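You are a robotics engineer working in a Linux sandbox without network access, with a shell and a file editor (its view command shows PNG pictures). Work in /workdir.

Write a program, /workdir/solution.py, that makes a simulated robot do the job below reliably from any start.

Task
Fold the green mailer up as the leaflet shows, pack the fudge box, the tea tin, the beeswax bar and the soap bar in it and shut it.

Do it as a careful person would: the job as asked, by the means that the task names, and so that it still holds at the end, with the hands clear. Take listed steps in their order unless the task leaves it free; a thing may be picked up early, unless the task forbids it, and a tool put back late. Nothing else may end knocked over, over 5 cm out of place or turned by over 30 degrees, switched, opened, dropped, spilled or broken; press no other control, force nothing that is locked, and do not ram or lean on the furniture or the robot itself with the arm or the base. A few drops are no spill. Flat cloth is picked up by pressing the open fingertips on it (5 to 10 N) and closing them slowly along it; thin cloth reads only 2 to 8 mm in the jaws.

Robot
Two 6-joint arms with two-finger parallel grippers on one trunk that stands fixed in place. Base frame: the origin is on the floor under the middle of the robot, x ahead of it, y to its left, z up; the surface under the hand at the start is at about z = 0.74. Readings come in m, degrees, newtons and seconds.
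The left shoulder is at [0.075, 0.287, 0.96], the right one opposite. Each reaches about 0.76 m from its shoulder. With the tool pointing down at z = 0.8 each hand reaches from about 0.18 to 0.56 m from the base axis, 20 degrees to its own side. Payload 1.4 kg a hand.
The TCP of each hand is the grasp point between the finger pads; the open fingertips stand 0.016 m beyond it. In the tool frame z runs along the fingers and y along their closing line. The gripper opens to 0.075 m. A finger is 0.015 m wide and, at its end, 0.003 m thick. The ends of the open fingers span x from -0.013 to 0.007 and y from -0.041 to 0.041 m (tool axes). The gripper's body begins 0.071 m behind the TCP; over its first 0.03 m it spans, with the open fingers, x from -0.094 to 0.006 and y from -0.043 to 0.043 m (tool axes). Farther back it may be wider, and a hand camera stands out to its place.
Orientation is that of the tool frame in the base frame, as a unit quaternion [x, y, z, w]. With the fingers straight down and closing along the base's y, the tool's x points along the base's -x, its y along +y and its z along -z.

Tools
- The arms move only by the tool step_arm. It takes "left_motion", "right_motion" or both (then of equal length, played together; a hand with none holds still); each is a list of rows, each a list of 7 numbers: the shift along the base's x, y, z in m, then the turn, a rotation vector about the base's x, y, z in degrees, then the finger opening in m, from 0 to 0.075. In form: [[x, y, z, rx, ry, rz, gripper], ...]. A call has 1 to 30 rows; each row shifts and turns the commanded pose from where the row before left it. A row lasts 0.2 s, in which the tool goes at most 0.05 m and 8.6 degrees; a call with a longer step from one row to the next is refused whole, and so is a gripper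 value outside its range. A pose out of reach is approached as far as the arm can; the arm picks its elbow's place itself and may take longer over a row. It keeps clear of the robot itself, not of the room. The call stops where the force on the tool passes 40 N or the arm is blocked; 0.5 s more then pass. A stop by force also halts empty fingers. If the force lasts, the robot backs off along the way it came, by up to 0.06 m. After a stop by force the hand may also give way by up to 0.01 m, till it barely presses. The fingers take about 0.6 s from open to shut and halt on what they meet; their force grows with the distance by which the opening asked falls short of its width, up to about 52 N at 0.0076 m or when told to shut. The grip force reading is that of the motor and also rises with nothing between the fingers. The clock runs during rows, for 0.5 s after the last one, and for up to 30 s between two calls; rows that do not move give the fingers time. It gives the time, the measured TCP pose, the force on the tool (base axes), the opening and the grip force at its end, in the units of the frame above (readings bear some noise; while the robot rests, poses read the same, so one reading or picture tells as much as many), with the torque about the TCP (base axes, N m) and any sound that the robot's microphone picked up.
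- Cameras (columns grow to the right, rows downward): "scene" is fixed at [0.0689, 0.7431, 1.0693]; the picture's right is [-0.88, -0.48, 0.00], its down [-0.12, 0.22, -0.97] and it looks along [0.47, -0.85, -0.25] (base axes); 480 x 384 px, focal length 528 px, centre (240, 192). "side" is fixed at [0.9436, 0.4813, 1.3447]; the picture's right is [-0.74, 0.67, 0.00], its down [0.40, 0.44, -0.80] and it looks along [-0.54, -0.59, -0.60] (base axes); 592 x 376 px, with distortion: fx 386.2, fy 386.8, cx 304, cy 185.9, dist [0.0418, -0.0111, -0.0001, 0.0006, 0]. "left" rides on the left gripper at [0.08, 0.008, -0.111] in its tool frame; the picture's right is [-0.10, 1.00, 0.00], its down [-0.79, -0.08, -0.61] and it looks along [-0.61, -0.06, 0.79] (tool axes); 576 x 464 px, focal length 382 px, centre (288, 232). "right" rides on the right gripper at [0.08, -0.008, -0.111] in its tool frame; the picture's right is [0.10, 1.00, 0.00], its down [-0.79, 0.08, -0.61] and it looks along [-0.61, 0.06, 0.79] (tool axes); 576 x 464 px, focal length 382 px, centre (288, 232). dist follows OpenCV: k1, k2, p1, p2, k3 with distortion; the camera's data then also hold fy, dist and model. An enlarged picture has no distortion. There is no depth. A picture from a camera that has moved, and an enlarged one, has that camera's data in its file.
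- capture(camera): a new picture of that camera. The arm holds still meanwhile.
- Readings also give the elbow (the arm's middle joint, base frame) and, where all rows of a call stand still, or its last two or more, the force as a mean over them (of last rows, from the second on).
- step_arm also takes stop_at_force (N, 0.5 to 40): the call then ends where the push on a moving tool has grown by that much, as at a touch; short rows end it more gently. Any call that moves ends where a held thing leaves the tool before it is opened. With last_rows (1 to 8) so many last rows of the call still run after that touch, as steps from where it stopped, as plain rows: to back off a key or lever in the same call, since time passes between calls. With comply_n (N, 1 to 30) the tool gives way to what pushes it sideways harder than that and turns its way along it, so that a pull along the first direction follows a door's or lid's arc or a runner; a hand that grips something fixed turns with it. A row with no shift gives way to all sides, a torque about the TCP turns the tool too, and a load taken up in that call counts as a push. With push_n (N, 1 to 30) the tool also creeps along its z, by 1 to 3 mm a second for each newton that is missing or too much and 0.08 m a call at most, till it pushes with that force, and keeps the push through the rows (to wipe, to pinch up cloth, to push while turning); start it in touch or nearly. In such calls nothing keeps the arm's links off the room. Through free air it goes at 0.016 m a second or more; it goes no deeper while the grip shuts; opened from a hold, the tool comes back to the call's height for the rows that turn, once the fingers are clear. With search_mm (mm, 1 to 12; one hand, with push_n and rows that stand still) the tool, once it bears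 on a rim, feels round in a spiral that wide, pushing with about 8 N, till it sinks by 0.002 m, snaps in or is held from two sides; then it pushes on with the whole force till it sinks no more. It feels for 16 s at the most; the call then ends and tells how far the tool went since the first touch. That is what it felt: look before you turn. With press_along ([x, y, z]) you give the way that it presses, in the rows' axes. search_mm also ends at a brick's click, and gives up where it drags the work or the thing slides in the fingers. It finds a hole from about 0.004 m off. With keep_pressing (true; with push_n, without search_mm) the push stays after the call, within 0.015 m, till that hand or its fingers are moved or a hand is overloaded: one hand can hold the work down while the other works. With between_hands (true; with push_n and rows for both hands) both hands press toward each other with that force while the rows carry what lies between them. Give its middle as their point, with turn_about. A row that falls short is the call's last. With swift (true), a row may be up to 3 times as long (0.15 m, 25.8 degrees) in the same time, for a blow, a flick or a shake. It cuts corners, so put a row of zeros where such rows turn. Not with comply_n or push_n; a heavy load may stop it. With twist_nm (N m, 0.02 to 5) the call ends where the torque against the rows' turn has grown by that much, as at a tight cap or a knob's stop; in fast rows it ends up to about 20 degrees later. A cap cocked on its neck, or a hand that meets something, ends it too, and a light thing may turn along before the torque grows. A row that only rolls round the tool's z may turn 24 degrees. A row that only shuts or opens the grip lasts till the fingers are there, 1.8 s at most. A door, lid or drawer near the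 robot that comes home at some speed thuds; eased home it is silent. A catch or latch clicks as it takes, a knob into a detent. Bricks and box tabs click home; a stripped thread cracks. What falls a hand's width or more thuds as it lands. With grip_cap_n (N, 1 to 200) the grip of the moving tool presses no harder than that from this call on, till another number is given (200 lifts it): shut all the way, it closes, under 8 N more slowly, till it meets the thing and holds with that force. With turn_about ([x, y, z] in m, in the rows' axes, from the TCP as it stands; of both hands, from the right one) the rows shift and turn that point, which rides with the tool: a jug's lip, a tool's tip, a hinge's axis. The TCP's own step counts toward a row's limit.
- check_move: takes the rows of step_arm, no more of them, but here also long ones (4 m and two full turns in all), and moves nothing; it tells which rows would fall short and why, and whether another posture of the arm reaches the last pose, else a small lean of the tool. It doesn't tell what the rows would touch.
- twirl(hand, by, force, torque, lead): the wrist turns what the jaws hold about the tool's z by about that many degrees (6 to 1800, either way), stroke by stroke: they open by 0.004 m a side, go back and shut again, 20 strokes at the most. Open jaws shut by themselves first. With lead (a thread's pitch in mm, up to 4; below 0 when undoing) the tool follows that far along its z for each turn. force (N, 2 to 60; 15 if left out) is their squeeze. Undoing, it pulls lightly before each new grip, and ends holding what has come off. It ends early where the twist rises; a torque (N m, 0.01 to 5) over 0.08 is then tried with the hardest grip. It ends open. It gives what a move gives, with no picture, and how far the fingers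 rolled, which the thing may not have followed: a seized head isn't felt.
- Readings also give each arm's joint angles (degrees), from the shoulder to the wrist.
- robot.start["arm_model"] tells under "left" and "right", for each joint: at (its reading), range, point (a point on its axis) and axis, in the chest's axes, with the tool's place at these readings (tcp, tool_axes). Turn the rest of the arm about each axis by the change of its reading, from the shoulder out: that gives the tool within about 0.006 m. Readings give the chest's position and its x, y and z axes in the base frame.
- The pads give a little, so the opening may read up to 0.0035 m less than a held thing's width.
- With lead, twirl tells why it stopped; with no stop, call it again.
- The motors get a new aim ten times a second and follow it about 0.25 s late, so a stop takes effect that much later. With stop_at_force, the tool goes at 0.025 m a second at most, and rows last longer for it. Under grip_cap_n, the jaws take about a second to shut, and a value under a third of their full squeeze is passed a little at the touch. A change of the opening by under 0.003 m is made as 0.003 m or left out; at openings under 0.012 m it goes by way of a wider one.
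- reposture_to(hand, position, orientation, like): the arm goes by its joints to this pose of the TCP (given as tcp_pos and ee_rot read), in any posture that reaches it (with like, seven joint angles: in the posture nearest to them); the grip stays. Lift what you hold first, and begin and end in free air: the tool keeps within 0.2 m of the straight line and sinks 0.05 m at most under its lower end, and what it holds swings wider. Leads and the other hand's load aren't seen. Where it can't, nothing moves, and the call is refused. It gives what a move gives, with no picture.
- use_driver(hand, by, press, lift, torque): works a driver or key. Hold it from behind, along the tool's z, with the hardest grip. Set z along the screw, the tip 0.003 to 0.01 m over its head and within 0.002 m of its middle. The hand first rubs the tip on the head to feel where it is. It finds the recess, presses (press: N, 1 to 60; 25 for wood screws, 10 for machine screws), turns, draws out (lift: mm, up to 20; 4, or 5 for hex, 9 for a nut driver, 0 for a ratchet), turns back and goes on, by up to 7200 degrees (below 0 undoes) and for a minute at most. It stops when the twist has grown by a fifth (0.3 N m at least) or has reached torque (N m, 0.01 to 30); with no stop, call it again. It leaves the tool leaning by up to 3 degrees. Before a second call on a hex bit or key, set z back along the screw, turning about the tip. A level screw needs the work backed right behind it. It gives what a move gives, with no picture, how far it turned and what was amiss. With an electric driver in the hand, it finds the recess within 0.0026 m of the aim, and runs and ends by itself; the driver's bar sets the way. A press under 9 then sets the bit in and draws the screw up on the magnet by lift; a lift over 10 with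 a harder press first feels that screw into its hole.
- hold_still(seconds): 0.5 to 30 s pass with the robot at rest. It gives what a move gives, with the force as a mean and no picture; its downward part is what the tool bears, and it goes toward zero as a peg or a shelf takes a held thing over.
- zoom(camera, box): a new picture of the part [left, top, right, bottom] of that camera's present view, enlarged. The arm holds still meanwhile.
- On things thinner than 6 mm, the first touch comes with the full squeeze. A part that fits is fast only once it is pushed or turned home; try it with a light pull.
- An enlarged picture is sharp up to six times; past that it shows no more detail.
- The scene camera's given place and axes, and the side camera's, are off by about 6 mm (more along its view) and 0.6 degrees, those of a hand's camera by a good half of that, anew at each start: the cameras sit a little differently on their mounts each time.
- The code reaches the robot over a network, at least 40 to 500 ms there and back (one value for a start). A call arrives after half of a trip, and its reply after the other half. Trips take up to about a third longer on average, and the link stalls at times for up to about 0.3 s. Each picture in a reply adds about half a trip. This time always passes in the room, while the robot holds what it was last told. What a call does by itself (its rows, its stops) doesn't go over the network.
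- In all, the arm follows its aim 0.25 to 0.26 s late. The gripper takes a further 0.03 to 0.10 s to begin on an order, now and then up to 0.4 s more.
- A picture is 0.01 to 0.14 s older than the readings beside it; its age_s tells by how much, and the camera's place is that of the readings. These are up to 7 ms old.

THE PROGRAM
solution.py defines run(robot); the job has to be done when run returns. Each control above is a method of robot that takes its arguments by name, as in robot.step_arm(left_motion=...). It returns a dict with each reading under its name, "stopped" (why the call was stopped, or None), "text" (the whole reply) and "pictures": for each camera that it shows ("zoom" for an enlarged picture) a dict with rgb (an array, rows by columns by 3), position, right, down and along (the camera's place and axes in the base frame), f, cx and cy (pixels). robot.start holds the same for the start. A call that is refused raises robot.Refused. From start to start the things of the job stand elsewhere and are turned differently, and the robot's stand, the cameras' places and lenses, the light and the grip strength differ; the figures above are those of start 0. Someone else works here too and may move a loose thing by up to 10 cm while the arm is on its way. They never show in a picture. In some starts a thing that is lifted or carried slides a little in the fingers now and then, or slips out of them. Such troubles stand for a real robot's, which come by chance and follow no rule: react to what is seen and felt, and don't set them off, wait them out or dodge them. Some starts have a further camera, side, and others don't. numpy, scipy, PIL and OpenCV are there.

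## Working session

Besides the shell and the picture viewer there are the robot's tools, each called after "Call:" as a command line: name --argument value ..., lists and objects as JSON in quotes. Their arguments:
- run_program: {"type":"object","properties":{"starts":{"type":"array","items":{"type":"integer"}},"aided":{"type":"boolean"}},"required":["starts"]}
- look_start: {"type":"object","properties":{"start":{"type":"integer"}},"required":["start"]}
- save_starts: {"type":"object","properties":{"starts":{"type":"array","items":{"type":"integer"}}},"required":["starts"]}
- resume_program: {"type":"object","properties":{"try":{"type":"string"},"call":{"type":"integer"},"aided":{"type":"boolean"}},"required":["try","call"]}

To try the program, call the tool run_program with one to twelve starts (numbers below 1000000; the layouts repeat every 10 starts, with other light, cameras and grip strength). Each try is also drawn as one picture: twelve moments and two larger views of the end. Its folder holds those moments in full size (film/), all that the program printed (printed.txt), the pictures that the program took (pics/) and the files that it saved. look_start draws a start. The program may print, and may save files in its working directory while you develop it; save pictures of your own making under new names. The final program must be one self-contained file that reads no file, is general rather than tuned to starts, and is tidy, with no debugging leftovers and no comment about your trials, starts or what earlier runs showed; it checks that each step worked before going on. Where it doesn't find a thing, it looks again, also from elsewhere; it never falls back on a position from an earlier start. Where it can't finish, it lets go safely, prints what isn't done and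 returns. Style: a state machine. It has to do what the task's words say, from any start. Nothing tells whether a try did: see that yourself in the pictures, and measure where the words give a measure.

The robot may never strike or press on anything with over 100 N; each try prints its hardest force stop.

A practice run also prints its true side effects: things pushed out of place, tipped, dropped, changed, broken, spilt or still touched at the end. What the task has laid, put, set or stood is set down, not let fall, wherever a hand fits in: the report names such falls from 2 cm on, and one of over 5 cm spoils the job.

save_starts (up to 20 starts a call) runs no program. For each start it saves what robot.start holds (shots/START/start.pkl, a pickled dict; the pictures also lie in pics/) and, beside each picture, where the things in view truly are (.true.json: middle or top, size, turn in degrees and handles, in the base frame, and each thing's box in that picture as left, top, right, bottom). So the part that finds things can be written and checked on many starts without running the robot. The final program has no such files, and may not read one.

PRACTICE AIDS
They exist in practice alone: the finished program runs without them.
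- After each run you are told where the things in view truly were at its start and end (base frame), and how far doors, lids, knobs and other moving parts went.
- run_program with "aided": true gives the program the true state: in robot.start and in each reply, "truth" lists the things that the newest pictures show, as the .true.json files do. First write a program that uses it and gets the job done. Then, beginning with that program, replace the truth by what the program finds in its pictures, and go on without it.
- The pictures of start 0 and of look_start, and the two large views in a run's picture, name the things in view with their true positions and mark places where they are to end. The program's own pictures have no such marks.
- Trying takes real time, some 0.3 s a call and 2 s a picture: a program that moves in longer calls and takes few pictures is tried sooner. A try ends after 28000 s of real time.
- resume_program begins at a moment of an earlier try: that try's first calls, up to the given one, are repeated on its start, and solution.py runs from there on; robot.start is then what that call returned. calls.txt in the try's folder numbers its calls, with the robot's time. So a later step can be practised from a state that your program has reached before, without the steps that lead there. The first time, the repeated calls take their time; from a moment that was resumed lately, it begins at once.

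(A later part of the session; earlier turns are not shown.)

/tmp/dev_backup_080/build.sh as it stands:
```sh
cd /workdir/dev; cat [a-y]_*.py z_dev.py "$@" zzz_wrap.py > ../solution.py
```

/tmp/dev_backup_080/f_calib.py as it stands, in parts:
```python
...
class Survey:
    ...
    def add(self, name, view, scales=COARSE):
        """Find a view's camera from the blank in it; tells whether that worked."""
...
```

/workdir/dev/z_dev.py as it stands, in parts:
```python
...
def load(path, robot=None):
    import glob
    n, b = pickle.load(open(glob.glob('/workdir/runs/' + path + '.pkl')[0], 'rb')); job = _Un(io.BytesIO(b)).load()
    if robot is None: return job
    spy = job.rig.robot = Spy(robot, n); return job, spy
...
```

```bash
cd /workdir/dev; cat i_goods.py j_lid.py z_dev.py zzz_wrap.py e4.py e6.py e8.py; grep -n "def survey_frames" -A22 x_tmp.py; grep -n "def park" -A4 x_tmp.py; cat ../lg ../lg2 ../log
```

```text
# ---------------------------------------------------------------- the goods

GOODS_GRIP = 10


class Good:
    """A flat thing to be packed. Its frame lies under its middle, with x along its length."""

    def __init__(self, name, size, slot, lean):
        self.name, self.size, self.slot, self.lean, self.frame = name, vec(*size) * MM, slot, lean, None

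    def gripped(self, frame, lean=None):
        """Where the fingertips are when they hold it at `frame`."""
        return frame @ Frame((0, 0, self.size[2] - 0.009), aim(0, self.lean if lean is None else lean))


def list_goods():
    """In the order of packing. A slot is x, y, heading and bank in the mailer's frame."""
    return [Good("beeswax bar", (70, 36, 17), (58, 37, 90, -22), 20), Good("tea tin", (74, 50, 18), (-3, -14, 0, 0), 23),
            Good("soap bar", (72, 46, 18), (58, -20, 0, -8), 23), Good("fudge box", (78, 52, 18), (-61, -10, 0, 10), 22)]


class Packer:
    def __init__(self, rig):
        self.rig = rig

    def pick(self, arm, good, frame):
        rig, spot = self.rig, Stop(good.gripped(frame), OPEN)
        rig.travel({arm: raised(spot, 0.08)})
        rig.move({arm: raised(spot, 0.025)}, 0.15, rest=2)
        rig.settle(arm, within=0.002)
        rig.move({arm: spot}, 0.08)
        rig.move({arm: Stop(spot.frame, SHUT)}, rest=6, grip_cap_n=GOODS_GRIP)
        rig.move({arm: raised(Stop(spot.frame), 0.028)}, 0.1, rest=0)

    def put(self, arm, good, frame):
        rig, spot = self.rig, Stop(good.gripped(frame))
        rig.move({arm: raised(spot, 0.025)}, 0.12, rest=2)
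        rig.settle(arm, within=0.002)
        rig.move({arm: [spot, Stop(spot.frame, None, -1.5 * Z)]}, 0.06, rest=2)
        free = Stop(spot.frame, good.size[1] + 0.007)
        rig.move({arm: free}, rest=4)
        rig.move({arm: [withdrawn(free, 0.016), raised(withdrawn(free, 0.016), 0.07)]}, 0.12, rest=0, grip_cap_n=200)

    def slot(self, mailer, good):
        x, y, heading, bank = good.slot
        lift = CARD + good.size[1] / 2 * np.sin(np.radians(abs(bank)))
        return mailer.frame @ Frame((x * MM, y * MM, lift), turn(Z, 90 + heading) @ turn(X, bank))


# ---------------------------------------------------------------- the lid

class Closer(Folder):
    def tuck_pinch(self, arm, tuck, lid, grip, down=0.0, most=0):
        mailer = self.mailer.rocked(0).bent({"lid": lid, "tuck": tuck})
        flap, moment = mailer.flap("tuck"), resistance("tuck", tuck, most) / 2 * (down > 0)
        frame = flap @ Frame((-arm.side * 0.062, 0.036, 0), turn(X, -90) @ aim(90 - 90 * arm.side, 55))
        stop = loaded(frame, grip, mailer.frame.axes @ vec(0, max(moment - 0.1, 0) / 0.13, -down), [(flap, moment)])
        stop.mailer = mailer
        return stop

    def start_tuck(self):
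        """Pinch the tuck flap and bend it forward, pressing down the lid so that the box stays put."""
        rig, arms, lid = self.rig, self.rig.arms.values(), self.mailer.angles["lid"]
        ready = {arm: self.tuck_pinch(arm, 0, lid, 0.04) for arm in arms}
        rig.travel({arm: withdrawn(spot, 0.06) for arm, spot in ready.items()})
        rig.move({arm: withdrawn(spot, 0.045) for arm, spot in ready.items()}, 0.15, rest=2)
        rig.settle(*arms, within=0.003)
        rig.move(ready, 0.08)
        rig.move({arm: Stop(spot.frame, SHUT) for arm, spot in ready.items()}, rest=4)
        for way in ([(8, 4), (20, 7)], [(35, 8), (50, 9)], [(70, 10)], [(85, 11)], [(102, 12)]):
            rig.move({arm: [self.tuck_pinch(arm, tuck, -3, SHUT, down) for tuck, down in way] for arm in arms}, 0.08, rest=2)
        rig.move({arm: [self.tuck_pinch(arm, tuck, -1, SHUT, down, 102) for tuck, down in ((80, 8), (65, 4), (54, 0.1))] for arm in arms}, 0.08, rest=2)
        self.mailer = self.mailer.bent({"lid": 0, "tuck": 54})
        self.drop_ears()

    def straddling(self, name, angle, along, reach, bank, heading, lean, off=0.0, clear=0.0, force=0.0, down=0.0):
        """One fingertip on a lid flap's outer face, the other behind the lid."""
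        mailer = self.mailer.rocked(0).bent({name: angle})
        flap, flush = mailer.flap(name), mailer.flap(name, 0)
        axes, push = flush.axes @ turn(X, -90 - bank), force * flap.axes[:, 2]
        tip = flap @ vec(along * MM, reach * MM, -CARD / 2 - off * MM)
        gap = max((flush.inverse() @ tip)[2] + CARD / 2 + clear * MM, 0) / np.cos(np.radians(bank))
        frame = Frame(tip - gap / 2 * (flush.axes @ turn(X, -bank))[:, 2], axes @ aim(heading, lean))
        stop = Stop(frame, gap, push - down * Z, np.cross(tip - frame.origin, push))
        stop.mailer = mailer
        return stop

    def finish_tuck(self):
        """Push the tuck flap down with one finger, then squeeze it flat on the lid, so that it springs back to square."""
        rig, arm, now = self.rig, self.rig.right, self.mailer.angles["tuck"]
        self.mailer = self.mailer.bent({"lid": 3})

        def at(angle, reach, bank, off=0.0, clear=0.0, force=0.0, down=0.0):
            return self.straddling("tuck", angle, 20, reach, bank, 180, 45, off, clear, force, down)

        rig.travel({arm: raised(at(now, 40, 15, 15, 8), 0.02)})
        rig.move({arm: at(now, 40, 15, 12, 8)}, 0.1, rest=2)
        rig.settle(arm, within=0.003)
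        for way in ([at(now, 42, 15, 0, 8, 1), at(70, 42, 18, 0, 8, 3)], [at(85, 42, 20, 0, 6, 6)], [at(100, 42, 20, 0, 3, 8)],
                    [at(115, 42, 20, 0, 0, 0, 7)], [at(130, 44, 18, 0, 0, 0, 5)], [at(150, 45, 10, 0, 0, 0, 3)]):
            rig.move({arm: way}, 0.06, rest=2)
        flat = at(176, 45, 0).frame
        rig.move({arm: Stop(flat, SHUT, -2 * Z)}, 0.06, rest=4)
        rig.move({arm: [at(150, 45, 10), at(125, 44, 18, 0, 2), at(100, 42, 20, 0, 6), at(92, 42, 20, 8, 8)]}, 0.08)
        rig.move({arm: raised(at(92, 42, 20, 12, 8), 0.04)}, 0.12, rest=0)
        self.mailer = self.mailer.bent({"lid": 0, "tuck": 94})

    def start_wings(self, most=92):
        """Pinch both wings and turn them forward."""
        rig, arms = self.rig, self.rig.arms.values()

        def pinch(arm, angle, grip=SHUT, before=0):
            mailer = self.mailer.rocked(0).bent({arm.name + " wing": angle})
            flap = mailer.flap(arm.name + " wing")
            frame = flap @ Frame((0.06, 0.033, 0), turn(X, -90) @ aim(0, -22))
            stop = Stop(frame, grip) if grip else loaded(frame, grip, -1.5 * Z, [(flap, resistance("wing", angle, before))])
            stop.mailer = mailer
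            return stop

        ready, rest = {arm: pinch(arm, self.mailer.angles[arm.name + " wing"], 0.04) for arm in arms}, springback(most)
        rig.travel({arm: withdrawn(spot, 0.06) for arm, spot in ready.items()})
        rig.move({arm: withdrawn(spot, 0.04) for arm, spot in ready.items()}, 0.15, rest=2)
        rig.settle(*arms, within=0.003)
        rig.move(ready, 0.08)
        rig.move({arm: Stop(spot.frame, SHUT) for arm, spot in ready.items()}, rest=4)
        for angles in ((10, 30), (45, 60), (76, most)):
            rig.move({arm: [pinch(arm, angle) for angle in angles] for arm in arms}, 0.1, rest=2)
        rig.move({arm: [pinch(arm, angle, before=most) for angle in (76, 60, rest)] for arm in arms}, 0.1, rest=2)
        self.mailer = self.mailer.bent({arm.name + " wing": rest for arm in arms})
        rig.move({arm: pinch(arm, rest, 0.03) for arm in arms}, 0.05, rest=3)
        rig.move({arm: withdrawn(pinch(arm, rest, 0.03), 0.07) for arm in arms}, 0.12, rest=0)

    def finish_wings(self, most=166):
        """Push both wings inward at once, and squeeze them toward the lid so that they spring back to square."""
        rig, arms = self.rig, self.rig.arms.values()

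        def at(*poses):
            return {arm: [self.straddling(arm.name + " wing", angle, 72, reach, bank, 180, 35, *rest)
                          for angle, reach, bank, *rest in poses] for arm in arms}

        now = min(self.mailer.angles[arm.name + " wing"] for arm in arms)
        rig.travel({arm: way[0] for arm, way in at((now, 75, 8, 30, 8)).items()})
        rig.move(at((now, 40, 13, 10, 8)), 0.1, rest=2)
        rig.settle(*arms, within=0.003)
        for poses in ([(now, 42, 15, 1, 8), (65, 42, 18, 2, 6, 1)], [(82, 42, 20, 2, 5, 2)], [(100, 42, 20, 2, 3, 3)],
                      [(120, 43, 18, 1, 0, 2)], [(140, 45, 12, 0, 0, 1)], [(most, 46, 3, 0, -1)]):
            rig.move(at(*poses), 0.06, rest=2)
        rig.move(at((140, 45, 12, 0, 2), (115, 43, 18, 2, 4), (90, 42, 18, 4, 6), (85, 42, 14, 14, 8)), 0.08)
        rig.move(at((85, 42, 8, 55, 8)), 0.12, rest=0)
        self.mailer = self.mailer.bent({arm.name + " wing": springback(most) for arm in arms})

    def shut_lid(self):
        """Hold the lid by its corner with the tuck flap squeezed in, swing it into the box and press it home."""
        rig, arm, start = self.rig, self.rig.right, self.mailer

        def corner(lid, tuck=113, bank=28, off=0.0, clear=0.0, down=3.5):
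            self.mailer = start.bent({"lid": lid})
            return self.straddling("tuck", tuck, 20, 29, bank, 180, 42, off, clear, 0, down)

        def press(lid, bank, gap, down):
            mailer = start.rocked(0).bent({"lid": lid, "tuck": 95})
            flush = mailer.flap("tuck", 0)
            axes, tip = flush.axes @ turn(X, -90 - bank), flush @ vec(0.02, -0.027, -CARD / 2)
            stop = Stop(Frame(tip + gap / 2 * (flush.axes @ turn(X, -bank))[:, 2], axes @ aim(180, 42)), gap, -down * Z)
            stop.mailer = mailer
            return stop

        lid, tuck = start.angles["lid"], start.angles["tuck"]
        rig.travel({arm: raised(corner(lid, tuck, 18, 12, 8, 0), 0.03)})
        rig.move({arm: corner(lid, tuck, 18, 10, 8, 0)}, 0.1, rest=2)
        rig.settle(arm, within=0.002)
        rig.move({arm: [corner(lid, tuck, 20, 0, 5, 0), corner(lid + 3, 106, 22, 0, 1, 2), corner(10, 113, 24)]}, 0.05, rest=2)
        for lids in ((20, 30), (40, 50), (58,), (65,), (72,)):
            rig.move({arm: [corner(lid) for lid in lids]}, 0.06, rest=2)
        rig.move({arm: [press(73, 45, 0.04, 4), press(74, 65, 0.04, 4), press(75, 78, 0.03, 4)]}, 0.06, rest=2)
        for lid, gap, down in ((80, 0.014, 5), (85, 0.014, 7), (90, 0.014, 12), (90, 0.014, 20)):
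            rig.move({arm: press(lid, lid + 6, gap, down)}, 0.05, rest=2)
        rig.move({arm: [press(90, 96, 0.014, 0), press(86, 92, 0.014, 0)]}, 0.05, rest=2)
        rig.move({arm: raised(press(86, 92, 0.014, 0), 0.08)}, 0.1, rest=0)
        self.mailer = start.bent({"lid": 90, "tuck": 90})


# ---------------------------------------------------------------- development aids
import pickle, os, time, traceback
np.set_printoptions(precision=1, suppress=True, linewidth=200)
LOG = open('log.txt', 'w')
def P(*a): print(*[np.round(x, 2) if isinstance(x, float) else x for x in a], file=LOG, flush=True)
class Spy:
    folder = None
    def __init__(s, robot, n=0): s.robot, s.n, s.start, s.Refused, s.truth, s.last = robot, n, robot.start, robot.Refused, robot.start.get('truth'), robot.start
    def __getattr__(s, name):
        def call(**k):
            r = getattr(s.robot, name)(**k); s.n += 1; s.last = r
            if 'truth' in r: s.truth = r['truth']
            extra = [l for l in r['text'].split('\n') if not l.startswith(('left_', 'right_', 'time_s', 'chest', 'truth')) and 'joints allow' not in l]
            if extra and name not in ('zoom', 'capture'): P('   [%d]' % s.n, ' | '.join(extra)[:400])
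            return r
        return call
def true_mailer(spy):
    T = {t['name']: t for t in spy.truth}; m = T['green mailer']
    A = {}
    for n, t in T.items():
        if 'now' in t: A[n[13:].replace('lid wing', 'wing').replace('wall top', 'top').replace(' wall', '').replace(' flap', '')] = t['now']
    return m, A
def T(spy, tag=''):
    if spy.truth:
        m, A = true_mailer(spy); P('[%d]' % spy.n, tag, [round(c*1000) for c in m['centre']], m['yaw'], m['tilt'] or '', ' '.join(f"{k.replace('right ','R').replace('left ','L')}={v:.0f}" for k, v in A.items() if abs(v) > 1.5))
def overlay(view, mailer, name):
    im = view.rgb.copy(); im[view.hidden > 0] = im[view.hidden > 0] * 0.8 + 30
    for x, y in view.project(mailer.visible_edges(view.frame.origin)[0]):
        if abs(x) < 2000 and abs(y) < 2000: cv2.circle(im, (int(x), int(y)), 0, (255, 0, 255), -1)
    cv2.imwrite(name + '.png', im[..., ::-1])
def dump(job, spy, name):
    r = job.rig.robot; job.rig.robot = None
    pickle.dump((spy.n, flatten(job)), open(name + '.pkl', 'wb')); job.rig.robot = r
    P('checkpoint', name, 'call', spy.n)
import io
class _Pk(pickle.Pickler):
    def persistent_id(s, o):
        if isinstance(o, type) and globals().get(o.__name__) is o and o.__module__ == Frame.__module__: return o.__name__
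    def reducer_override(s, o):
        if type(o).__module__ == Frame.__module__ and globals().get(type(o).__name__) is type(o): return object.__new__, (type(o),), o.__dict__
        return NotImplemented
class _Un(pickle.Unpickler):
    def persistent_load(s, n): return globals()[n]
def flatten(o): b = io.BytesIO(); _Pk(b).dump(o); return b.getvalue()
def load(path, robot=None):
    import glob
    n, b = pickle.load(open(glob.glob('/workdir/runs/' + path + '.pkl')[0], 'rb')); job = _Un(io.BytesIO(b)).load()
    if robot is None: return job
    spy = job.rig.robot = Spy(robot, n); return job, spy
def state(arm, M=None):
    t, g = arm.tip, arm.goal
    if M is not None: t, g = M.inverse() @ t, M.inverse() @ g
    return f'{arm.name[0]} at {t.origin * 1000} miss {t.minus(g)[:3] * 1000} r{np.degrees(np.linalg.norm(t.minus(g)[3:])):.0f} g{arm.gap * 1000:.1f}'
VERB=[True]
_move=Rig.move
def _logged(rig, ways, *a, **k):
    _move(rig, ways, *a, **k); spy=rig.robot
    if VERB[0] and getattr(spy,'folder',None):
        M=spy.folder.mailer.rocked(0).frame
        T(spy,' ; '.join(state(a,M)+(f" P {M.axes.T@a.push}" if a.load.any() else '') for a in ways))
Rig.move=_logged
_travel=Rig.travel
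def _ltravel(rig,ways,*a,**k):
    _travel(rig,ways,*a,**k); spy=rig.robot
    if VERB[0] and getattr(spy,'folder',None): T(spy,'travel '+''.join(a.name[0] for a in ways))
Rig.travel=_ltravel
_refit=refit
def refit(views,mailer,*a,**k):
    t0=time.process_time(); m,sh=_refit(views,mailer,*a,**k); spy=SPY[0]
    A=true_mailer(spy)[1] if spy.truth else {}
    P('see',m.frame.origin*1000,f'{m.frame.yaw:.1f} tilt {np.degrees(np.arccos(m.frame.axes[2,2])):.1f} sh {sh:.2f}',' '.join(f"{k.replace('right ','R').replace('left ','L')}={v:.0f}"+(f"({A[k]:.0f})" if k in A else '') for k,v in m.angles.items() if abs(v)>2.5 or abs(A.get(k,0))>2.5),f'{time.process_time()-t0:.1f}s')
    for i,v in enumerate(views): overlay(v,m,f'o_{spy.n}_{i}')
    return m,sh
SPY=[None]
def begin(path,robot):
    job,spy,rig,L,R,go=resume(path,robot); SPY[0]=spy
    if not hasattr(job,'folder'): job.folder=Folder(rig,job.mailer)
    spy.folder=job.folder; rig.clicks=0
    return job,spy,rig,L,R,job.folder
_run=run
def run(robot):
    try: _run(robot)
    except Exception: P(" < ".join(l.strip()[19:] for l in traceback.format_exc().split("\n") if l.strip().startswith("File"))[-300:]); P(traceback.format_exc().split("\n")[-2][:200])
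def run(robot):
    spy=Spy(robot); job=Job(); rig=job.rig=Rig(spy)
    rig.move({a:park(a) for a in rig.arms.values()},0.2)
    for a in rig.arms.values(): rig.resume(a)
    pts=lambda m:m.frame@np.c_[PATTERN.edge,0*PATTERN.owner]
    def find():
        vs=[rig.watch('scene')]
        m,score=search_blank(vs); m,sh,_=fit(vs,m,(.02,.02,1e-6,1e-6,1e-6,.2),scales=COARSE); T(spy,f'seen {m.frame.origin*1000} {m.frame.yaw:.1f} {score:.2f} {sh[0]:.2f}'); return m
    sv=job.survey=Survey(rig)
    def survey(m,part):
        sv.begin(m)
        for n in rig.fixed: sv.add(n,rig.watch(n,pts(m)))
        m=sv.solve()
        for arm in rig.arms.values():
            for f in survey_frames(arm,m)[part]:
                rig.move({arm:Stop(f)},0.2,rest=2); rig.settle(arm,within=0.002)
                v=rig.look(arm); f0=v.frame; ok=sv.add(arm.name,v); e=(v.frame@arm.true_mount(arm.error).inverse()).minus(f0@arm.true_mount(arm.error).inverse())
                P('    ',ok,'pred err',e[:3]*1000,np.degrees(e[3:])); m=sv.solve()
            rig.move({arm:park(arm)},0.2)
        P(m.frame.origin*1000,m.frame.yaw); T(spy); return m
    m=survey(find(),slice(0,4))
    sh=Shover(rig); tg=Frame((0.39,-0.0,TABLE),turn(Z,-90))
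    for k in range(8):
        e=m.frame.minus(tg)
        if np.linalg.norm(e[:2])<0.015 and abs(e[5])<0.06: break
        p=sh.plan(m.frame,tg,[0.4+0.282j,0.587+0.245j,0.293-0.324j]); arm,f=sh.shove(m.frame,p); P('pred',sh.spot[p],f.origin*1000,f.yaw)
        rig.move({arm:park(arm)},0.2); m=find()
    job.mailer=survey(m,slice(4,8))
    dump(job,spy,'cal')
def run(robot):
    job,spy,rig,L,R,f=begin('073*/two',robot); VERB[0]=False
    pk=Packer(rig); off=(f.mailer.frame.origin-true_mailer(spy)[0]['centre'])*[1,1,0]
    where={'beeswax bar':(.386,-.454,-100),'tea tin':(.587,.245,0),'soap bar':(.289,-.339,-21),'fudge box':(.415,.435,0)}
    for g in list_goods():
        x,y,yaw=where[g.name]; fr=Frame(vec(x,y,TABLE)+off,turn(Z,yaw)); arm=L if y>0 else R
        if g.name[0]=='s':
            g.lean=5; pk.pick(arm,g,fr); fr=Frame(vec(.39,-.42,TABLE),np.eye(3)); rig.move({arm:raised(Stop(g.gripped(fr)),.03)}); pk.put(arm,g,fr); g.lean=23
        pk.pick(arm,g,fr); P(g.name,arm.gap*1000)
        sl=pk.slot(f.mailer,g); 
        rig.travel({arm:Stop(g.gripped(Frame(f.mailer.frame@vec(-arm.side*.19,-.03,.085),sl.axes)))})
        rig.move({arm:raised(Stop(g.gripped(sl)),.085)},.15,rest=0); pk.put(arm,g,sl)
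        f.survey()
        TT={t['name']:t for t in spy.truth}; M=Frame(TT['green mailer']['centre'],turn(Z,TT['green mailer']['yaw']))
        P(M.origin*1000,M.yaw,*[f"{n[:4]} {(M.inverse()@t['centre'])*1000} {t['yaw']-M.yaw:.0f} t{t['tilt']}" for n,t in TT.items() if n in where])
    dump(job,spy,'packed')
def scan_stops(arm):
    s=arm.side
    return [Stop(Frame((x,s*y,0.975),aim(s*h,lean)),SHUT) for x,y,h,lean in ((.31,.20,0,10),(.42,.33,0,14),(.33,.42,65,0),(.31,.36,0,-12),(.33,.27,-70,6))]
def run(robot):
    spy=Spy(robot); job=Job(); rig=job.rig=Rig(spy); SPY[0]=spy; f=job.folder=Folder(rig,None); arms=rig.arms.values(); TT={}
    def note():
        for t in spy.truth or (): TT[t['name']]=t
    note()
    rig.travel({a:f.lookout(a) for a in arms},rest=1)
    for a in arms: rig.resume(a)
    pts=lambda m:m.frame@np.c_[PATTERN.edge,0*PATTERN.owner]
    vs=[rig.watch('scene')]+[rig.look(a) for a in arms]
    m,score=search_blank(vs)
    for v in vs: v.spread=np.repeat([.01,.012] if v is vs[0] else [.02,.06],3)
    m,sh,_=fit(vs,m,(.03,.03,1e-6,1e-6,1e-6,.2),scales=(45,)+COARSE); T(spy,f'seen {m.frame.origin*1000} {m.frame.yaw:.1f} {score:.2f} {np.round(sh,2).tolist()}')
    sv=job.survey=Survey(rig); sv.begin(m)
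    ok=[sv.add(n,v) for n,v in zip(('scene','left','right'),vs)]; m=sv.solve(); P(ok)
    for arm in arms:
        rig.travel({rig.other(arm):park(rig.other(arm))}); oks=[]
        for fr in survey_frames(arm,m)[:5]:
            rig.move({arm:Stop(fr,OPEN)},0.2,rest=2); rig.settle(arm,within=0.002)
            v=rig.look(arm); f0=v.frame; ok=sv.add(arm.name,v); e=(v.frame@arm.true_mount(arm.error).inverse()).minus(f0@arm.true_mount(arm.error).inverse())
            oks.append(f'{ok} {np.linalg.norm(e[:3])*1000:.0f}'); m=sv.solve()
        P(*oks); rig.move({arm:park(arm)},0.2)
    T(spy,f'cal {m.frame.origin*1000} {m.frame.yaw:.1f}'); f.mailer=job.mailer=m; job.views=[]
    for l,r in zip(*map(scan_stops,arms)):
        rig.travel({rig.left:l,rig.right:r},rest=3)
        for a in arms: job.views.append(rig.look(a)); note()
    job.views.append(rig.watch('scene')); note(); job.truth=TT
    dump(job,spy,'scan')
16:def survey_frames(arm,mailer):
17-    s=arm.side; out=[]
18-    for hd,lean,bank,h,dx,dy in [(-45,-10,0,.18,0,0),(-90,0,15,.12,-.04,.08),(-125,10,-15,.08,0,-.04),(-70,25,-10,.1,.05,0),(-10,15,20,.08,-.04,-.06),(30,0,-15,.1,.02,.08),(0,-15,0,.07,-.05,.1),(-60,0,-25,.07,.06,.1)]:
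19-        A=aim(s*hd,lean,s*bank); d=A@vec(-0.36,0,0.93); c=vec(*(mailer.frame.origin[:2]+[dx,s*dy]),TABLE)
20-        off=A@arm.mount.origin; eye=c+d*(h+off[2])/d[2]; f=Frame(eye-off,A)
21-        for k in range(12):
22-            if arm.slack(f)>3 and f.origin[0]<0.56: out.append(f); break
23-            f=f.shifted(0.015*unit((vec(0.3,s*0.15,0)-f.origin)*[1,1,0]))
24-    return out
25-def tm(spy,job,old=None):
26-    """Mailer from truth, in the robot's own frame."""
27-    m,A=true_mailer(spy); o=job.off
28-    job.angles=getattr(job,'angles',{})|A
29-    return Mailer(Frame((m['centre'][0]+o[0],m['centre'][1]+o[1],TABLE),turn(Z,m['yaw']+o[2])),job.angles)
30-def resume(path,robot):
31-    job,spy=load(path,robot)
32-    if not hasattr(job,'off'):
33-        m,A=true_mailer(spy); f=job.mailer.frame; job.off=(f.origin[0]-m['centre'][0],f.origin[1]-m['centre'][1],f.yaw-m['yaw'])
34-    rig=job.rig
35-    for a in rig.arms.values():
36-        if not hasattr(a,'load'): a.load=np.zeros(6)
37-    def go(ways,v=0.06,tag='',**k):
38-        rig.move(ways,v,**k); m=tm(spy,job)
2:def park(arm): return Stop(Frame((0.3,arm.side*0.36,0.975),aim(0,5)),OPEN)
3-def snap(rig,M,name,cams=('scene','side'),pts=None):
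4-    pts=np.array([(x,y,z) for x in (-.2,.2) for y in (-.13,.15) for z in (0,.13)]) if pts is None else np.array(pts)
5-    for n in cams:
6-        v=rig.look(rig.arms[n]) if n in SIDE else rig.watch(n,M@pts)
#!/bin/sh
/workdir/log | sed 's/ miss \[[^]]*\]//g; s/\(back\|front\) ear/\1E/g; s/ RfrontE=90//; s/ RbackE=90//; s/ Router=90//; s/ Rinner=99//; s/ Rtop=8[01]//; s/  */ /g' | cut -c1-${1:-230}
#!/bin/sh
/workdir/log | sed 's/\(back\|front\) ear/\1E/g; s/ [RL]\(frontE\|backE\|outer\|inner\|top\)=[0-9]*\(([0-9]*)\)\?//g; s/ r[012] / /g; s/  */ /g' | cut -c1-${1:-230}
#!/bin/sh
d=$(ls -d /workdir/runs/* | tail -1); echo $d; cat $d/log.txt
```

```bash
cd /workdir/dev; grep -n "def lift_front" -A32 h_fold.py; cat e2.py e5.py zz_dry.py; sed -n 1,84p zz_check.py | head -60; cat ../build.sh; cat /tmp/mos.py
```

```text
105:    def lift_front(self):
106-        """Hold the back wall and swing the floor up by the front edge: that leaves the edge and the lid in the air."""
107-        rig, arm, mailer = self.rig, self.rig.right, self.mailer.rocked(0)
108-        hinge, outward, bias = mailer.frame @ vec(0.062, BACK_Y, 0), -mailer.frame.axes[:, 1], np.zeros(3)
109-
110-        def edge(angle, off=0.0, inward=0.0, lift=0.0, down=0.0):
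111-            flap = mailer.rocked(angle).bent({"front": 0.4 * min(angle, 15)}).flap("front")
112-            point = flap @ vec(0.062, WALL + off, -CARD / 2)
113-            radial = unit(point - hinge)
114-            axes = mailer.flap("front", 0).axes @ turn(X, min(1.2 * angle, 14) - 3.5) @ aim(180)
115-            force = -inward * radial + lift * np.cross(radial, mailer.frame.axes[:, 0]) - down * Z
116-            return Stop(by_finger(Frame(point + bias, axes), -1, OPEN), OPEN, force)
117-
118-        self.hold(rig.left, 50, 109, 90, 35, 0)
119-        rig.move({arm: [raised(edge(0, 0.007), height) for height in (0.07, 0.02, 0.008)]}, 0.2, rest=3)
120-        rig.settle(arm, within=0.002)
121-        rig.move({arm: edge(0, 0.006, down=2)}, 0.03)
122-        bias = (arm.tip.origin - arm.goal.origin) * Z
123-        rig.move({arm: [edge(0, -0.002, down=1.5), edge(0, 0, 5, down=2), edge(0, 0, 5, down=15), edge(0, 0, 8, down=15)]}, 0.06)
124-        rig.move({arm: [edge(angle, 0, 8, 2.4 * min(1, angle / 14)) for angle in (0, 5, 10, 15, 20, 25, 30, 36)]}, 0.1)
125-        rig.move({arm: [edge(30, 0, 8, 1.2), edge(25, 0, 8, 1.2), edge(19, 0, 5), edge(18), edge(18, 0.012)]}, 0.08)
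126-        self.mailer = mailer.rocked(10).bent({"back": 10})
127-
128-    def fold_front(self, lift=62, most=130):
129-        rig, arm = self.rig, self.rig.right
130-        mailer = self.mailer.rocked(0)
131-
132-        def pinch(angle, out, grip, moment=0.0, down=0.0):
133-            return pinching(mailer, arm, angle, 65, out, 33, grip, moment, down)
134-
135-        def lifted(tilt, angle=45, most=0):
136-            state, moment = mailer.rocked(tilt), resistance("front", angle, 62)
137-            force = state.frame.axes @ vec(0, 3 * (not most), (resistance("back", tilt, most) - moment) / (2 * BACK_Y))
class Job: pass
def park(arm): return Stop(Frame((0.3,arm.side*0.42,0.93),aim(0)),OPEN)
def survey_frames(arm,mailer):
    s=arm.side; out=[]
    for hd,lean,bank,h,dx,dy in [(-45,-10,0,.18,0,0),(-90,0,15,.12,-.04,.08),(-125,10,-15,.08,0,-.04),(-70,25,-10,.1,.05,0),(-10,15,20,.08,-.04,-.06),(30,0,-15,.1,.02,.08),(0,-15,0,.07,-.05,.1),(-60,0,-25,.07,.06,.1)]:
        A=aim(s*hd,lean,s*bank); d=A@vec(-0.36,0,0.93); c=vec(*(mailer.frame.origin[:2]+[dx,s*dy]),TABLE)
        off=A@arm.mount.origin; eye=c+d*(h+off[2])/d[2]; f=Frame(eye-off,A)
        for k in range(12):
            if arm.slack(f)>4 and f.origin[0]<0.56: out.append(f); break
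            f=f.shifted(0.015*unit((vec(0.3,s*0.15,0)-f.origin)*[1,1,0]))
    return out
def run(robot):
    spy=Spy(robot); job=Job(); rig=job.rig=Rig(spy); t0=time.process_time()
    rig.move({a:park(a) for a in rig.arms.values()})
    views={n:rig.watch(n) for n in rig.fixed}
    m,score=search_blank(list(views.values())); P(m.frame.origin*1000,m.frame.yaw,score,time.process_time()-t0); T(spy)
    sv=job.survey=Survey(rig); sv.begin(m)
    for n in rig.fixed:
        v=rig.watch(n,m.frame@np.c_[PATTERN.edge,0*PATTERN.owner]); P(n,sv.add(n,v)); overlay(v,m,'o_'+n)
    m=sv.solve(); P(m.frame.origin*1000,m.frame.yaw)
    for arm in rig.arms.values():
        for i,f in enumerate(survey_frames(arm,m)):
            rig.move({arm:Stop(f)},rest=2); P(state(arm)); rig.settle(arm); P('    ',state(arm),np.degrees(arm.trim))
            v=rig.look(arm); f0=v.frame; ok=sv.add(arm.name,v); e=(v.frame@arm.true_mount(arm.error).inverse()).minus(f0@arm.true_mount(arm.error).inverse())
            P('    ',ok,'pred err',e[:3]*1000,np.degrees(e[3:])); 
            m=sv.solve()
        P(np.degrees(arm.error[ZERO]),np.degrees(arm.error[SAG])*10,np.degrees(arm.error[LASH])*10,arm.error[BASE]*1000,arm.error[MOUNT]*1000,len(sv.tips[arm.name]))
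        rig.move({arm:park(arm)})
    job.mailer=m; P(m.frame.origin*1000,m.frame.yaw,time.process_time()-t0)
    dump(job,spy,'cal')
def run(robot):
    job,spy=load('011*/cal',robot); rig=job.rig; L,R=rig.left,rig.right
    def pos(): m=true_mailer(spy)[0]; return vec(*m['centre'][:2],m['yaw']/1000)*1000
    c=vec(0.35,0.03,TABLE+CARD); N=6
    rig.move({L:[Stop(Frame(c+0.08*Z,aim(-40)))]},0.2)
    for lean,bank,g in ((-12,0,.075),(-4,0,.075),(0,0,.075),(4,0,.075),(12,0,.075),(30,0,.075),(0,0,0),(0,15,0),(0,40,0)):
        f=Frame(c+0.006*abs(np.sin(np.radians(lean)))*Z,aim(-40,lean,bank))
        rig.move({L:[Stop(f.shifted(0.012*Z),g)]},0.15); rig.settle(L,within=0.002)
        rig.move({L:Stop(f,force=-N*Z)},0.05); out=''
        for d in (polar(-40),polar(50),-polar(-40),-polar(50)):
            p0,t0=pos(),L.tip.origin; f=f.shifted(0.03*d)
            rig.move({L:Stop(f,force=-N*Z+d*3)},0.06); out+=f" | tip {(L.tip.origin-t0)@d*1000:.0f} blank {(pos()-p0)[:2]@d[:2]:.0f} lag {(f.origin-L.tip.origin)@d*1000:.0f}"
        P(lean,bank,g,out)
        rig.move({L:Stop(L.tip.shifted(0.012*Z))},0.1)
exec(open('/workdir/dev/zz_check.py').read())
import sys
class Dry:
    """Offline stand-in for Rig: prints the margins of each move."""
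    def __init__(s):
        s.arms={'left':L,'right':R}; s.left,s.right=L,R; s.at={a:Folder.lookout(None,a) for a in (L,R)}; s.clicks=0; s.cards=True
        for a in (L,R): s.put(a,s.at[a])
    def other(s,a): return R if a is L else L
    def put(s,a,st):
        st=Stop(st.frame,a.grip if st.grip is None else st.grip,*st.load.reshape(2,3)); s.at[a]=st; q=joints(a,st); a.q=a.wanted=a.command=q; a.grip=a.gap=st.grip; return st
    def move(s,ways,speed=0,rest=0,depth=1,**k):
        ways={a:w if isinstance(w,list) else [w] for a,w in ways.items()}; fr=sys._getframe(depth)
        for a,w in ways.items():
            rows=[]
            for i,st in enumerate(w):
                last=s.at[a]; m=getattr(st,'mailer',None) or s.folder.mailer
                mid=Stop(last.frame.blend(st.frame,.5),last.grip if st.grip is None else st.grip,*((last.load+st.load)/2).reshape(2,3))
                r0=check(a,mid,m,s.at[s.other(a)],quiet=True,lim=0)
                r=check(a,s.put(a,st),m,s.at[s.other(a)],quiet=True,skip=.012,lim=10); rows.append((*np.minimum(r[:4],r0[:4]),r[4]))
            print(f'{fr.f_code.co_name}:{fr.f_lineno} {a.name[0]}',*[f'{n} {min(r[j] for r in rows):.0f}@{np.argmin([r[j] for r in rows])}' for j,n in enumerate(('slack','body','table','other')) if min(r[j] for r in rows)<(15,25,20,40)[j]],
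                  *([f'[{i}]'+','.join(f'{d}:{p}/{n}' for d,p,n in r[4][:3]) for i,r in enumerate(rows) if r[4]] if s.cards else []))
    def travel(s,stops,rest=0):
        for a,st in stops.items():
            g=a.grip if st.grip is None else st.grip; way=[]
            for q in np.linspace(a.wanted,joints(a,Stop(st.frame)),9)[1:]: way.append(Stop(a.chain(q)[0],g))
            s.move({a:way},depth=2)
    def settle(s,*a,**k): pass
    def grip(s,a,g,**k): a.grip=g
def dry(m):
    rig=Dry(); f=Folder(rig,m); rig.folder=f; f.observe=lambda *a,**k:1.0; return rig,f
exec(open('/workdir/dev/lib.py').read()); exec(open('/workdir/dev/x_tmp.py').read())
class Rb: pass
_r=Rb(); _r.start=pickle.load(open('/workdir/shots/0/start.pkl','rb')); rig=Rig(_r); L,R=rig.left,rig.right
def _box(lo,hi,d=.006):
    g=np.stack(np.meshgrid(*[np.linspace(a,b,max(2,int((b-a)/d)+1)) for a,b in zip(lo,hi)]),-1).reshape(-1,3)
    return g[(np.isclose(g,lo)|np.isclose(g,hi)).any(1)]
def _cyl(x,r,z0,z1): return np.array([(x+r*np.cos(a),r*np.sin(a),z) for a in np.linspace(0,6.28,20) for z in np.arange(z0,z1,.008)])
_parts={'rail':_box((-.096,-.05,-.106),(.008,.05,-.074)),'motor':_cyl(-.044,.028,-.16,-.106),
 'stalk':_box((-.016,-.004,-.131),(.075,.004,-.123)),'cam':_box((.072,-.024,-.149),(.108,.024,-.113))}
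_zs=np.r_[0:.02:.002,.02:.09:.005]
import functools
@functools.lru_cache(None)
def fing(gap):
    back=np.interp(_zs,[0,.018,.046,.066,.088],[-.006,-.022,-.05,-.094,-.094]); th=np.interp(_zs,[0,.018,.046,.066,.088],[.0025,.006,.012,.022,.022])
    return np.array([(x,s*(gap/2+y),-z) for z,b,t in zip(_zs,back,th) for x in np.linspace(b,.006,int((.006-b)/.005)+2) for y in (0,t) for s in (1,-1)])
_g=np.stack(np.meshgrid(np.arange(-.25,.25,.002),np.arange(-.14,.32,.002)),-1).reshape(-1,2); _o=PATTERN.panel_at(_g)
_trees=[cKDTree(np.c_[_g[_o==k],np.full((_o==k).sum(),CARD/2)]) for k in range(len(PATTERN.names))]
_caps=np.array([(-1,-3,-13,9,4,28,45),(23,3,73,42,-3,153,33),(-2,0,193,40,0,215,54),(74,-1,-6,57,-1,12,30),(-22,4,43,72,0,19,29),(3,1,-9,-5,4,15,33),(-82,-50,-85,-82,50,-85,17),(-12,-42,-85,-12,42,-85,19),(-48,0,-148,-48,0,-110,27),(85,0,-131,95,0,-131,22),(-45,10,-66,-2,2,-10,12),(-45,-10,-66,-2,-2,-10,12)])*MM
_capn=['fore','fore2','fore3','j5','l4','wrist','railend','rail','motor','cam','fing','fing']; _link=[0,0,0,1,1,2,3,3,3,3,3,3]; NH=6
def joints(arm,stop):
    if not hasattr(stop,'q'):
        reach=stop.frame.origin-arm.points[0]
        stop.q,miss=arm.posture(stop.frame)
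        stop.slack=-np.degrees(miss/.05) if miss>.0002 else np.degrees(min(np.abs(stop.q[:,None]-arm.range).min(),stop.q[2]-np.radians(50)))
    return stop.q
def caps(arm,q,gap=0):
    tip,pts,lines=arm.chain(q); wc=tip@vec(-.0439,0,-.1824)
    y=lines[3]; z=unit(pts[2]-pts[3]); z=unit(z-y*(z@y)); F=Frame(pts[3],np.c_[np.cross(y,z),y,z])
    z=unit(np.cross(lines[3],lines[4])); z*=np.sign(z@(pts[3]-wc)); W=Frame(wc,np.c_[np.cross(y,z),y,z])
    z=-tip.axes[:,2]; x=lines[4]; fr=[F,W,Frame(wc,np.c_[x,np.cross(z,x),z]),tip]
    out=np.array([fr[k]@c[:6].reshape(2,3) for k,c in zip(_link,_caps)]); out[-2]+=tip.axes[:,1]*gap/2; out[-1]-=tip.axes[:,1]*gap/2
    return out
def segdist(p1,q1,p2,q2):
    d1,d2,r=q1-p1,q2-p2,p1-p2; a=(d1*d1).sum(-1)+1e-12; e=(d2*d2).sum(-1)+1e-12; f=(d2*r).sum(-1); c=(d1*r).sum(-1); b=(d1*d2).sum(-1)
    s=np.clip((b*f-c*e)/(a*e-b*b+1e-15),0,1); t=np.clip((b*s+f)/e,0,1); s=np.clip((b*t-c)/a,0,1)
    return np.linalg.norm(p1+d1*s[...,None]-p2-d2*t[...,None],axis=-1)
def cq(arm,stop):
    q=joints(arm,stop); return q+arm.jacobian(q)[1].T@stop.load/STIFFNESS
def apart(arm,stop,other):
    """(guard distance on commanded poses, true distance) in mm"""
    oa=L if arm is R else R; out=[]
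    for f in (cq,joints):
        a,b=caps(arm,f(arm,stop),stop.grip or 0),caps(oa,f(oa,other),other.grip or 0); d=segdist(a[:,None,0],a[:,None,1],b[None,:,0],b[None,:,1])-_caps[:,6,None]-_caps[:,6]
        if f is cq: d[NH:,NH:]=9
        i,j=np.unravel_index(d.argmin(),d.shape); out.append((round(d.min()*1000),_capn[i]+'/'+_capn[j]))
    return min(out)
def cloud(stop,gap=None,skip=0.0):
    gap=stop.grip if stop.grip is not None else gap or 0; f=fing(round(gap,3)); f=f[f[:,2]<=-skip]
    return {k:stop.frame@v for k,v in ({'finger':f}|_parts).items()}
def check(arm,stop,m,other=None,skip=0.0,lim=15,tag='',quiet=False,ignore=()):
    c=cloud(stop,skip=skip); near=[]; cp=caps(arm,joints(arm,stop))[:NH]
    axis=np.concatenate([np.linspace(a,b,6) for a,b in cp])
    allp=np.vstack([*c.values(),axis]); names=np.r_[np.repeat(list(c),[len(v) for v in c.values()]),np.repeat(_capn[:NH],6)]; rad=np.r_[np.zeros(len(allp)-6*NH),np.repeat(_caps[:NH,6],6)]
    for k,F in enumerate(m.panels()):
        if PATTERN.names[k] in ignore: continue
        loc=F.inverse()@allp; lo,hi=PATTERN.outlines[k].min(0),PATTERN.outlines[k].max(0)
        sel=np.nonzero((np.abs(loc[:,2])<rad+lim*MM+.003)&(loc[:,:2]>lo-lim*MM-rad[:,None]).all(1)&(loc[:,:2]<hi+lim*MM+rad[:,None]).all(1))[0]
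        if len(sel):
            d=(_trees[k].query(loc[sel])[0]-rad[sel])*1000-1.5
            if d.min()<lim: near.append((round(d.min()),PATTERN.names[k],str(names[sel[d.argmin()]])))
exec(open('/workdir/dev/lib.py').read()); exec(open('/workdir/dev/x_tmp.py').read()); import os; os.chdir('/tmp'); exec(open('/workdir/dev/z_dev.py').read())
import sys
job=load(sys.argv[1]+'/scan'); vs=job.views
ims=[cv2.resize(v.rgb[...,::-1],(384,309)) for v in vs[:10]]
g=table_grid(.0025)[::-1].transpose(1,0,2)[::-1]; g=np.ascontiguousarray(g); acc=0; w=1e-6
for v in vs[:10]:
    c,seen=v.sample(v.rgb.astype(np.float32),g); d=np.linalg.norm(g-v.frame.origin,axis=-1); k=(seen/d**8)[...,None]; acc=acc+c*k; w=w+k
mos=np.uint8(acc/w)[...,::-1]
top=np.vstack([np.hstack(ims[0:10:2][:3]),np.hstack(ims[0:10:2][3:]+[np.zeros_like(ims[0])])])
cv2.imwrite('/tmp/m.png',np.hstack([top,cv2.resize(mos,(int(600*618/440),618))]))cat: ../build.sh: No such file or directory
```

Call:
save_starts --starts '[10,11,12,13,14,15,16,17,18,19,20,21,22,23,24,25,26,27,28,29]'

```text
shots/10: start.pkl, pics/000_scene.true.json, pics/000_right.true.json, pics/000_left.true.json, pics/000_side.true.json
shots/11: start.pkl, pics/000_scene.true.json, pics/000_right.true.json, pics/000_left.true.json, pics/000_side.true.json
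shots/12: start.pkl, pics/000_scene.true.json, pics/000_right.true.json, pics/000_left.true.json, pics/000_side.true.json
shots/13: start.pkl, pics/000_scene.true.json, pics/000_right.true.json, pics/000_left.true.json, pics/000_side.true.json
shots/14: start.pkl, pics/000_scene.true.json, pics/000_right.true.json, pics/000_left.true.json, pics/000_side.true.json
shots/15: start.pkl, pics/000_scene.true.json, pics/000_right.true.json, pics/000_left.true.json, pics/000_side.true.json
shots/16: start.pkl, pics/000_scene.true.json, pics/000_right.true.json, pics/000_left.true.json, pics/000_side.true.json
shots/17: start.pkl, pics/000_scene.true.json, pics/000_right.true.json, pics/000_left.true.json, pics/000_side.true.json
shots/18: start.pkl, pics/000_scene.true.json, pics/000_right.true.json, pics/000_left.true.json, pics/000_side.true.json
shots/19: start.pkl, pics/000_scene.true.json, pics/000_right.true.json, pics/000_left.true.json, pics/000_side.true.json
shots/20: start.pkl, pics/000_scene.true.json, pics/000_right.true.json, pics/000_left.true.json, pics/000_side.true.json
shots/21: start.pkl, pics/000_scene.true.json, pics/000_right.true.json, pics/000_left.true.json, pics/000_side.true.json
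shots/22: start.pkl, pics/000_scene.true.json, pics/000_right.true.json, pics/000_left.true.json, pics/000_side.true.json
shots/23: start.pkl, pics/000_scene.true.json, pics/000_right.true.json, pics/000_left.true.json, pics/000_side.true.json
shots/24: start.pkl, pics/000_scene.true.json, pics/000_right.true.json, pics/000_left.true.json, pics/000_side.true.json
shots/25: start.pkl, pics/000_scene.true.json, pics/000_right.true.json, pics/000_left.true.json, pics/000_side.true.json
shots/26: start.pkl, pics/000_scene.true.json, pics/000_right.true.json, pics/000_left.true.json, pics/000_side.true.json
shots/27: start.pkl, pics/000_scene.true.json, pics/000_right.true.json, pics/000_left.true.json, pics/000_side.true.json
shots/28: start.pkl, pics/000_scene.true.json, pics/000_right.true.json, pics/000_left.true.json, pics/000_side.true.json
shots/29: start.pkl, pics/000_scene.true.json, pics/000_right.true.json, pics/000_left.true.json, pics/000_side.true.json
```

```bash
cd /workdir; ls shots/3 shots/3/pics; python3 -c "
import json;d=json.load(open('shots/3/pics/000_right.true.json'));print(json.dumps(d)[:900])"; cat dev/build.sh
```

```text
shots/3:
pics
start.pkl

shots/3/pics:
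000_left.json
000_left.png
000_left.true.json
000_right.json
000_right.png
000_right.true.json
000_scene.json
000_scene.png
000_scene.true.json
000_side.json
000_side.png
000_side.true.json
{"time_s": 0.0, "things": [{"name": "green mailer", "centre": [0.398, 0.118, 0.741], "size": [0.216, 0.133, 0.003], "yaw": -80.0, "tilt": 0, "foot_top_z": [0.74, 0.743]}, {"name": "fudge box", "centre": [0.351, 0.486, 0.749], "size": [0.078, 0.052, 0.018], "yaw": 34.0, "tilt": 0, "foot_top_z": [0.74, 0.758]}, {"name": "green mailer inside", "top": [0.401, 0.118, 0.743], "size": [0.172, 0.106], "yaw": -80.0}, {"name": "tea tin", "centre": [0.515, 0.473, 0.749], "size": [0.074, 0.05, 0.018], "yaw": 60.0, "tilt": 0, "foot_top_z": [0.74, 0.758]}, {"name": "beeswax bar", "centre": [0.484, -0.254, 0.748], "size": [0.07, 0.036, 0.017], "yaw": 49.0, "tilt": 0, "foot_top_z": [0.74, 0.757], "box": [453, 140, 531, 215]}, {"name": "soap bar", "centre": [0.577, -0.142, 0.749], "size": [0.072, 0.046, 0.018], "yaw": 143.0, "tilt": 0, "foot_top_z": [0.74, 0.758], "box": [518, 226, 576, 287]}, {"name": "
cd /workdir/dev; cat [a-y]_*.py z_dev.py "$@" zzz_wrap.py > ../solution.py
```

```bash
cd /workdir; cat > /tmp/crops.py <<'E'
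import json,cv2,numpy as np
rows={}
sizes={}
for s in range(30):
    for cam in ('left','right'):
        d=json.load(open(f'shots/{s}/pics/000_{cam}.true.json')); im=cv2.imread(f'shots/{s}/pics/000_{cam}.png')
        for t in d['things']:
            sizes.setdefault(t['name'],set()).add(tuple(t.get('size',())))
            if 'box' in t and t['name'] in('fudge box','tea tin','beeswax bar','soap bar'):
                l,u,r,b=t['box']
                if l<3 or u<3 or r>573 or b>461: continue
                cx,cy=(l+r)//2,(u+b)//2; h=max(r-l,b-u)//2+14
                c=cv2.getRectSubPix(im,(2*h,2*h),(cx,cy)); c=cv2.resize(c,(110,110),interpolation=cv2.INTER_AREA); cv2.putText(c,str(s),(2,10),0,.35,(0,0,0))
                rows.setdefault(t['name'],[]).append(c)
print({k:len(v) for k,v in rows.items()}); print({k:v for k,v in sizes.items() if len(v)<4 and 'mailer' not in k})
out=[]
for k,v in rows.items():
    v=v[:24]; v+= [np.zeros_like(v[0])]*(-len(v)%12)
    out+=[np.hstack(v[i:i+12]) for i in range(0,len(v),12)]
cv2.imwrite('/tmp/m.png',np.vstack(out))
E
python3 /tmp/crops.py
```

```text
{'fudge box': 15, 'beeswax bar': 21, 'soap bar': 15, 'tea tin': 21}
{'fudge box': {(0.078, 0.052, 0.018)}, 'tea tin': {(0.074, 0.05, 0.018)}, 'beeswax bar': {(0.07, 0.036, 0.017)}, 'soap bar': {(0.072, 0.046, 0.018)}}
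```

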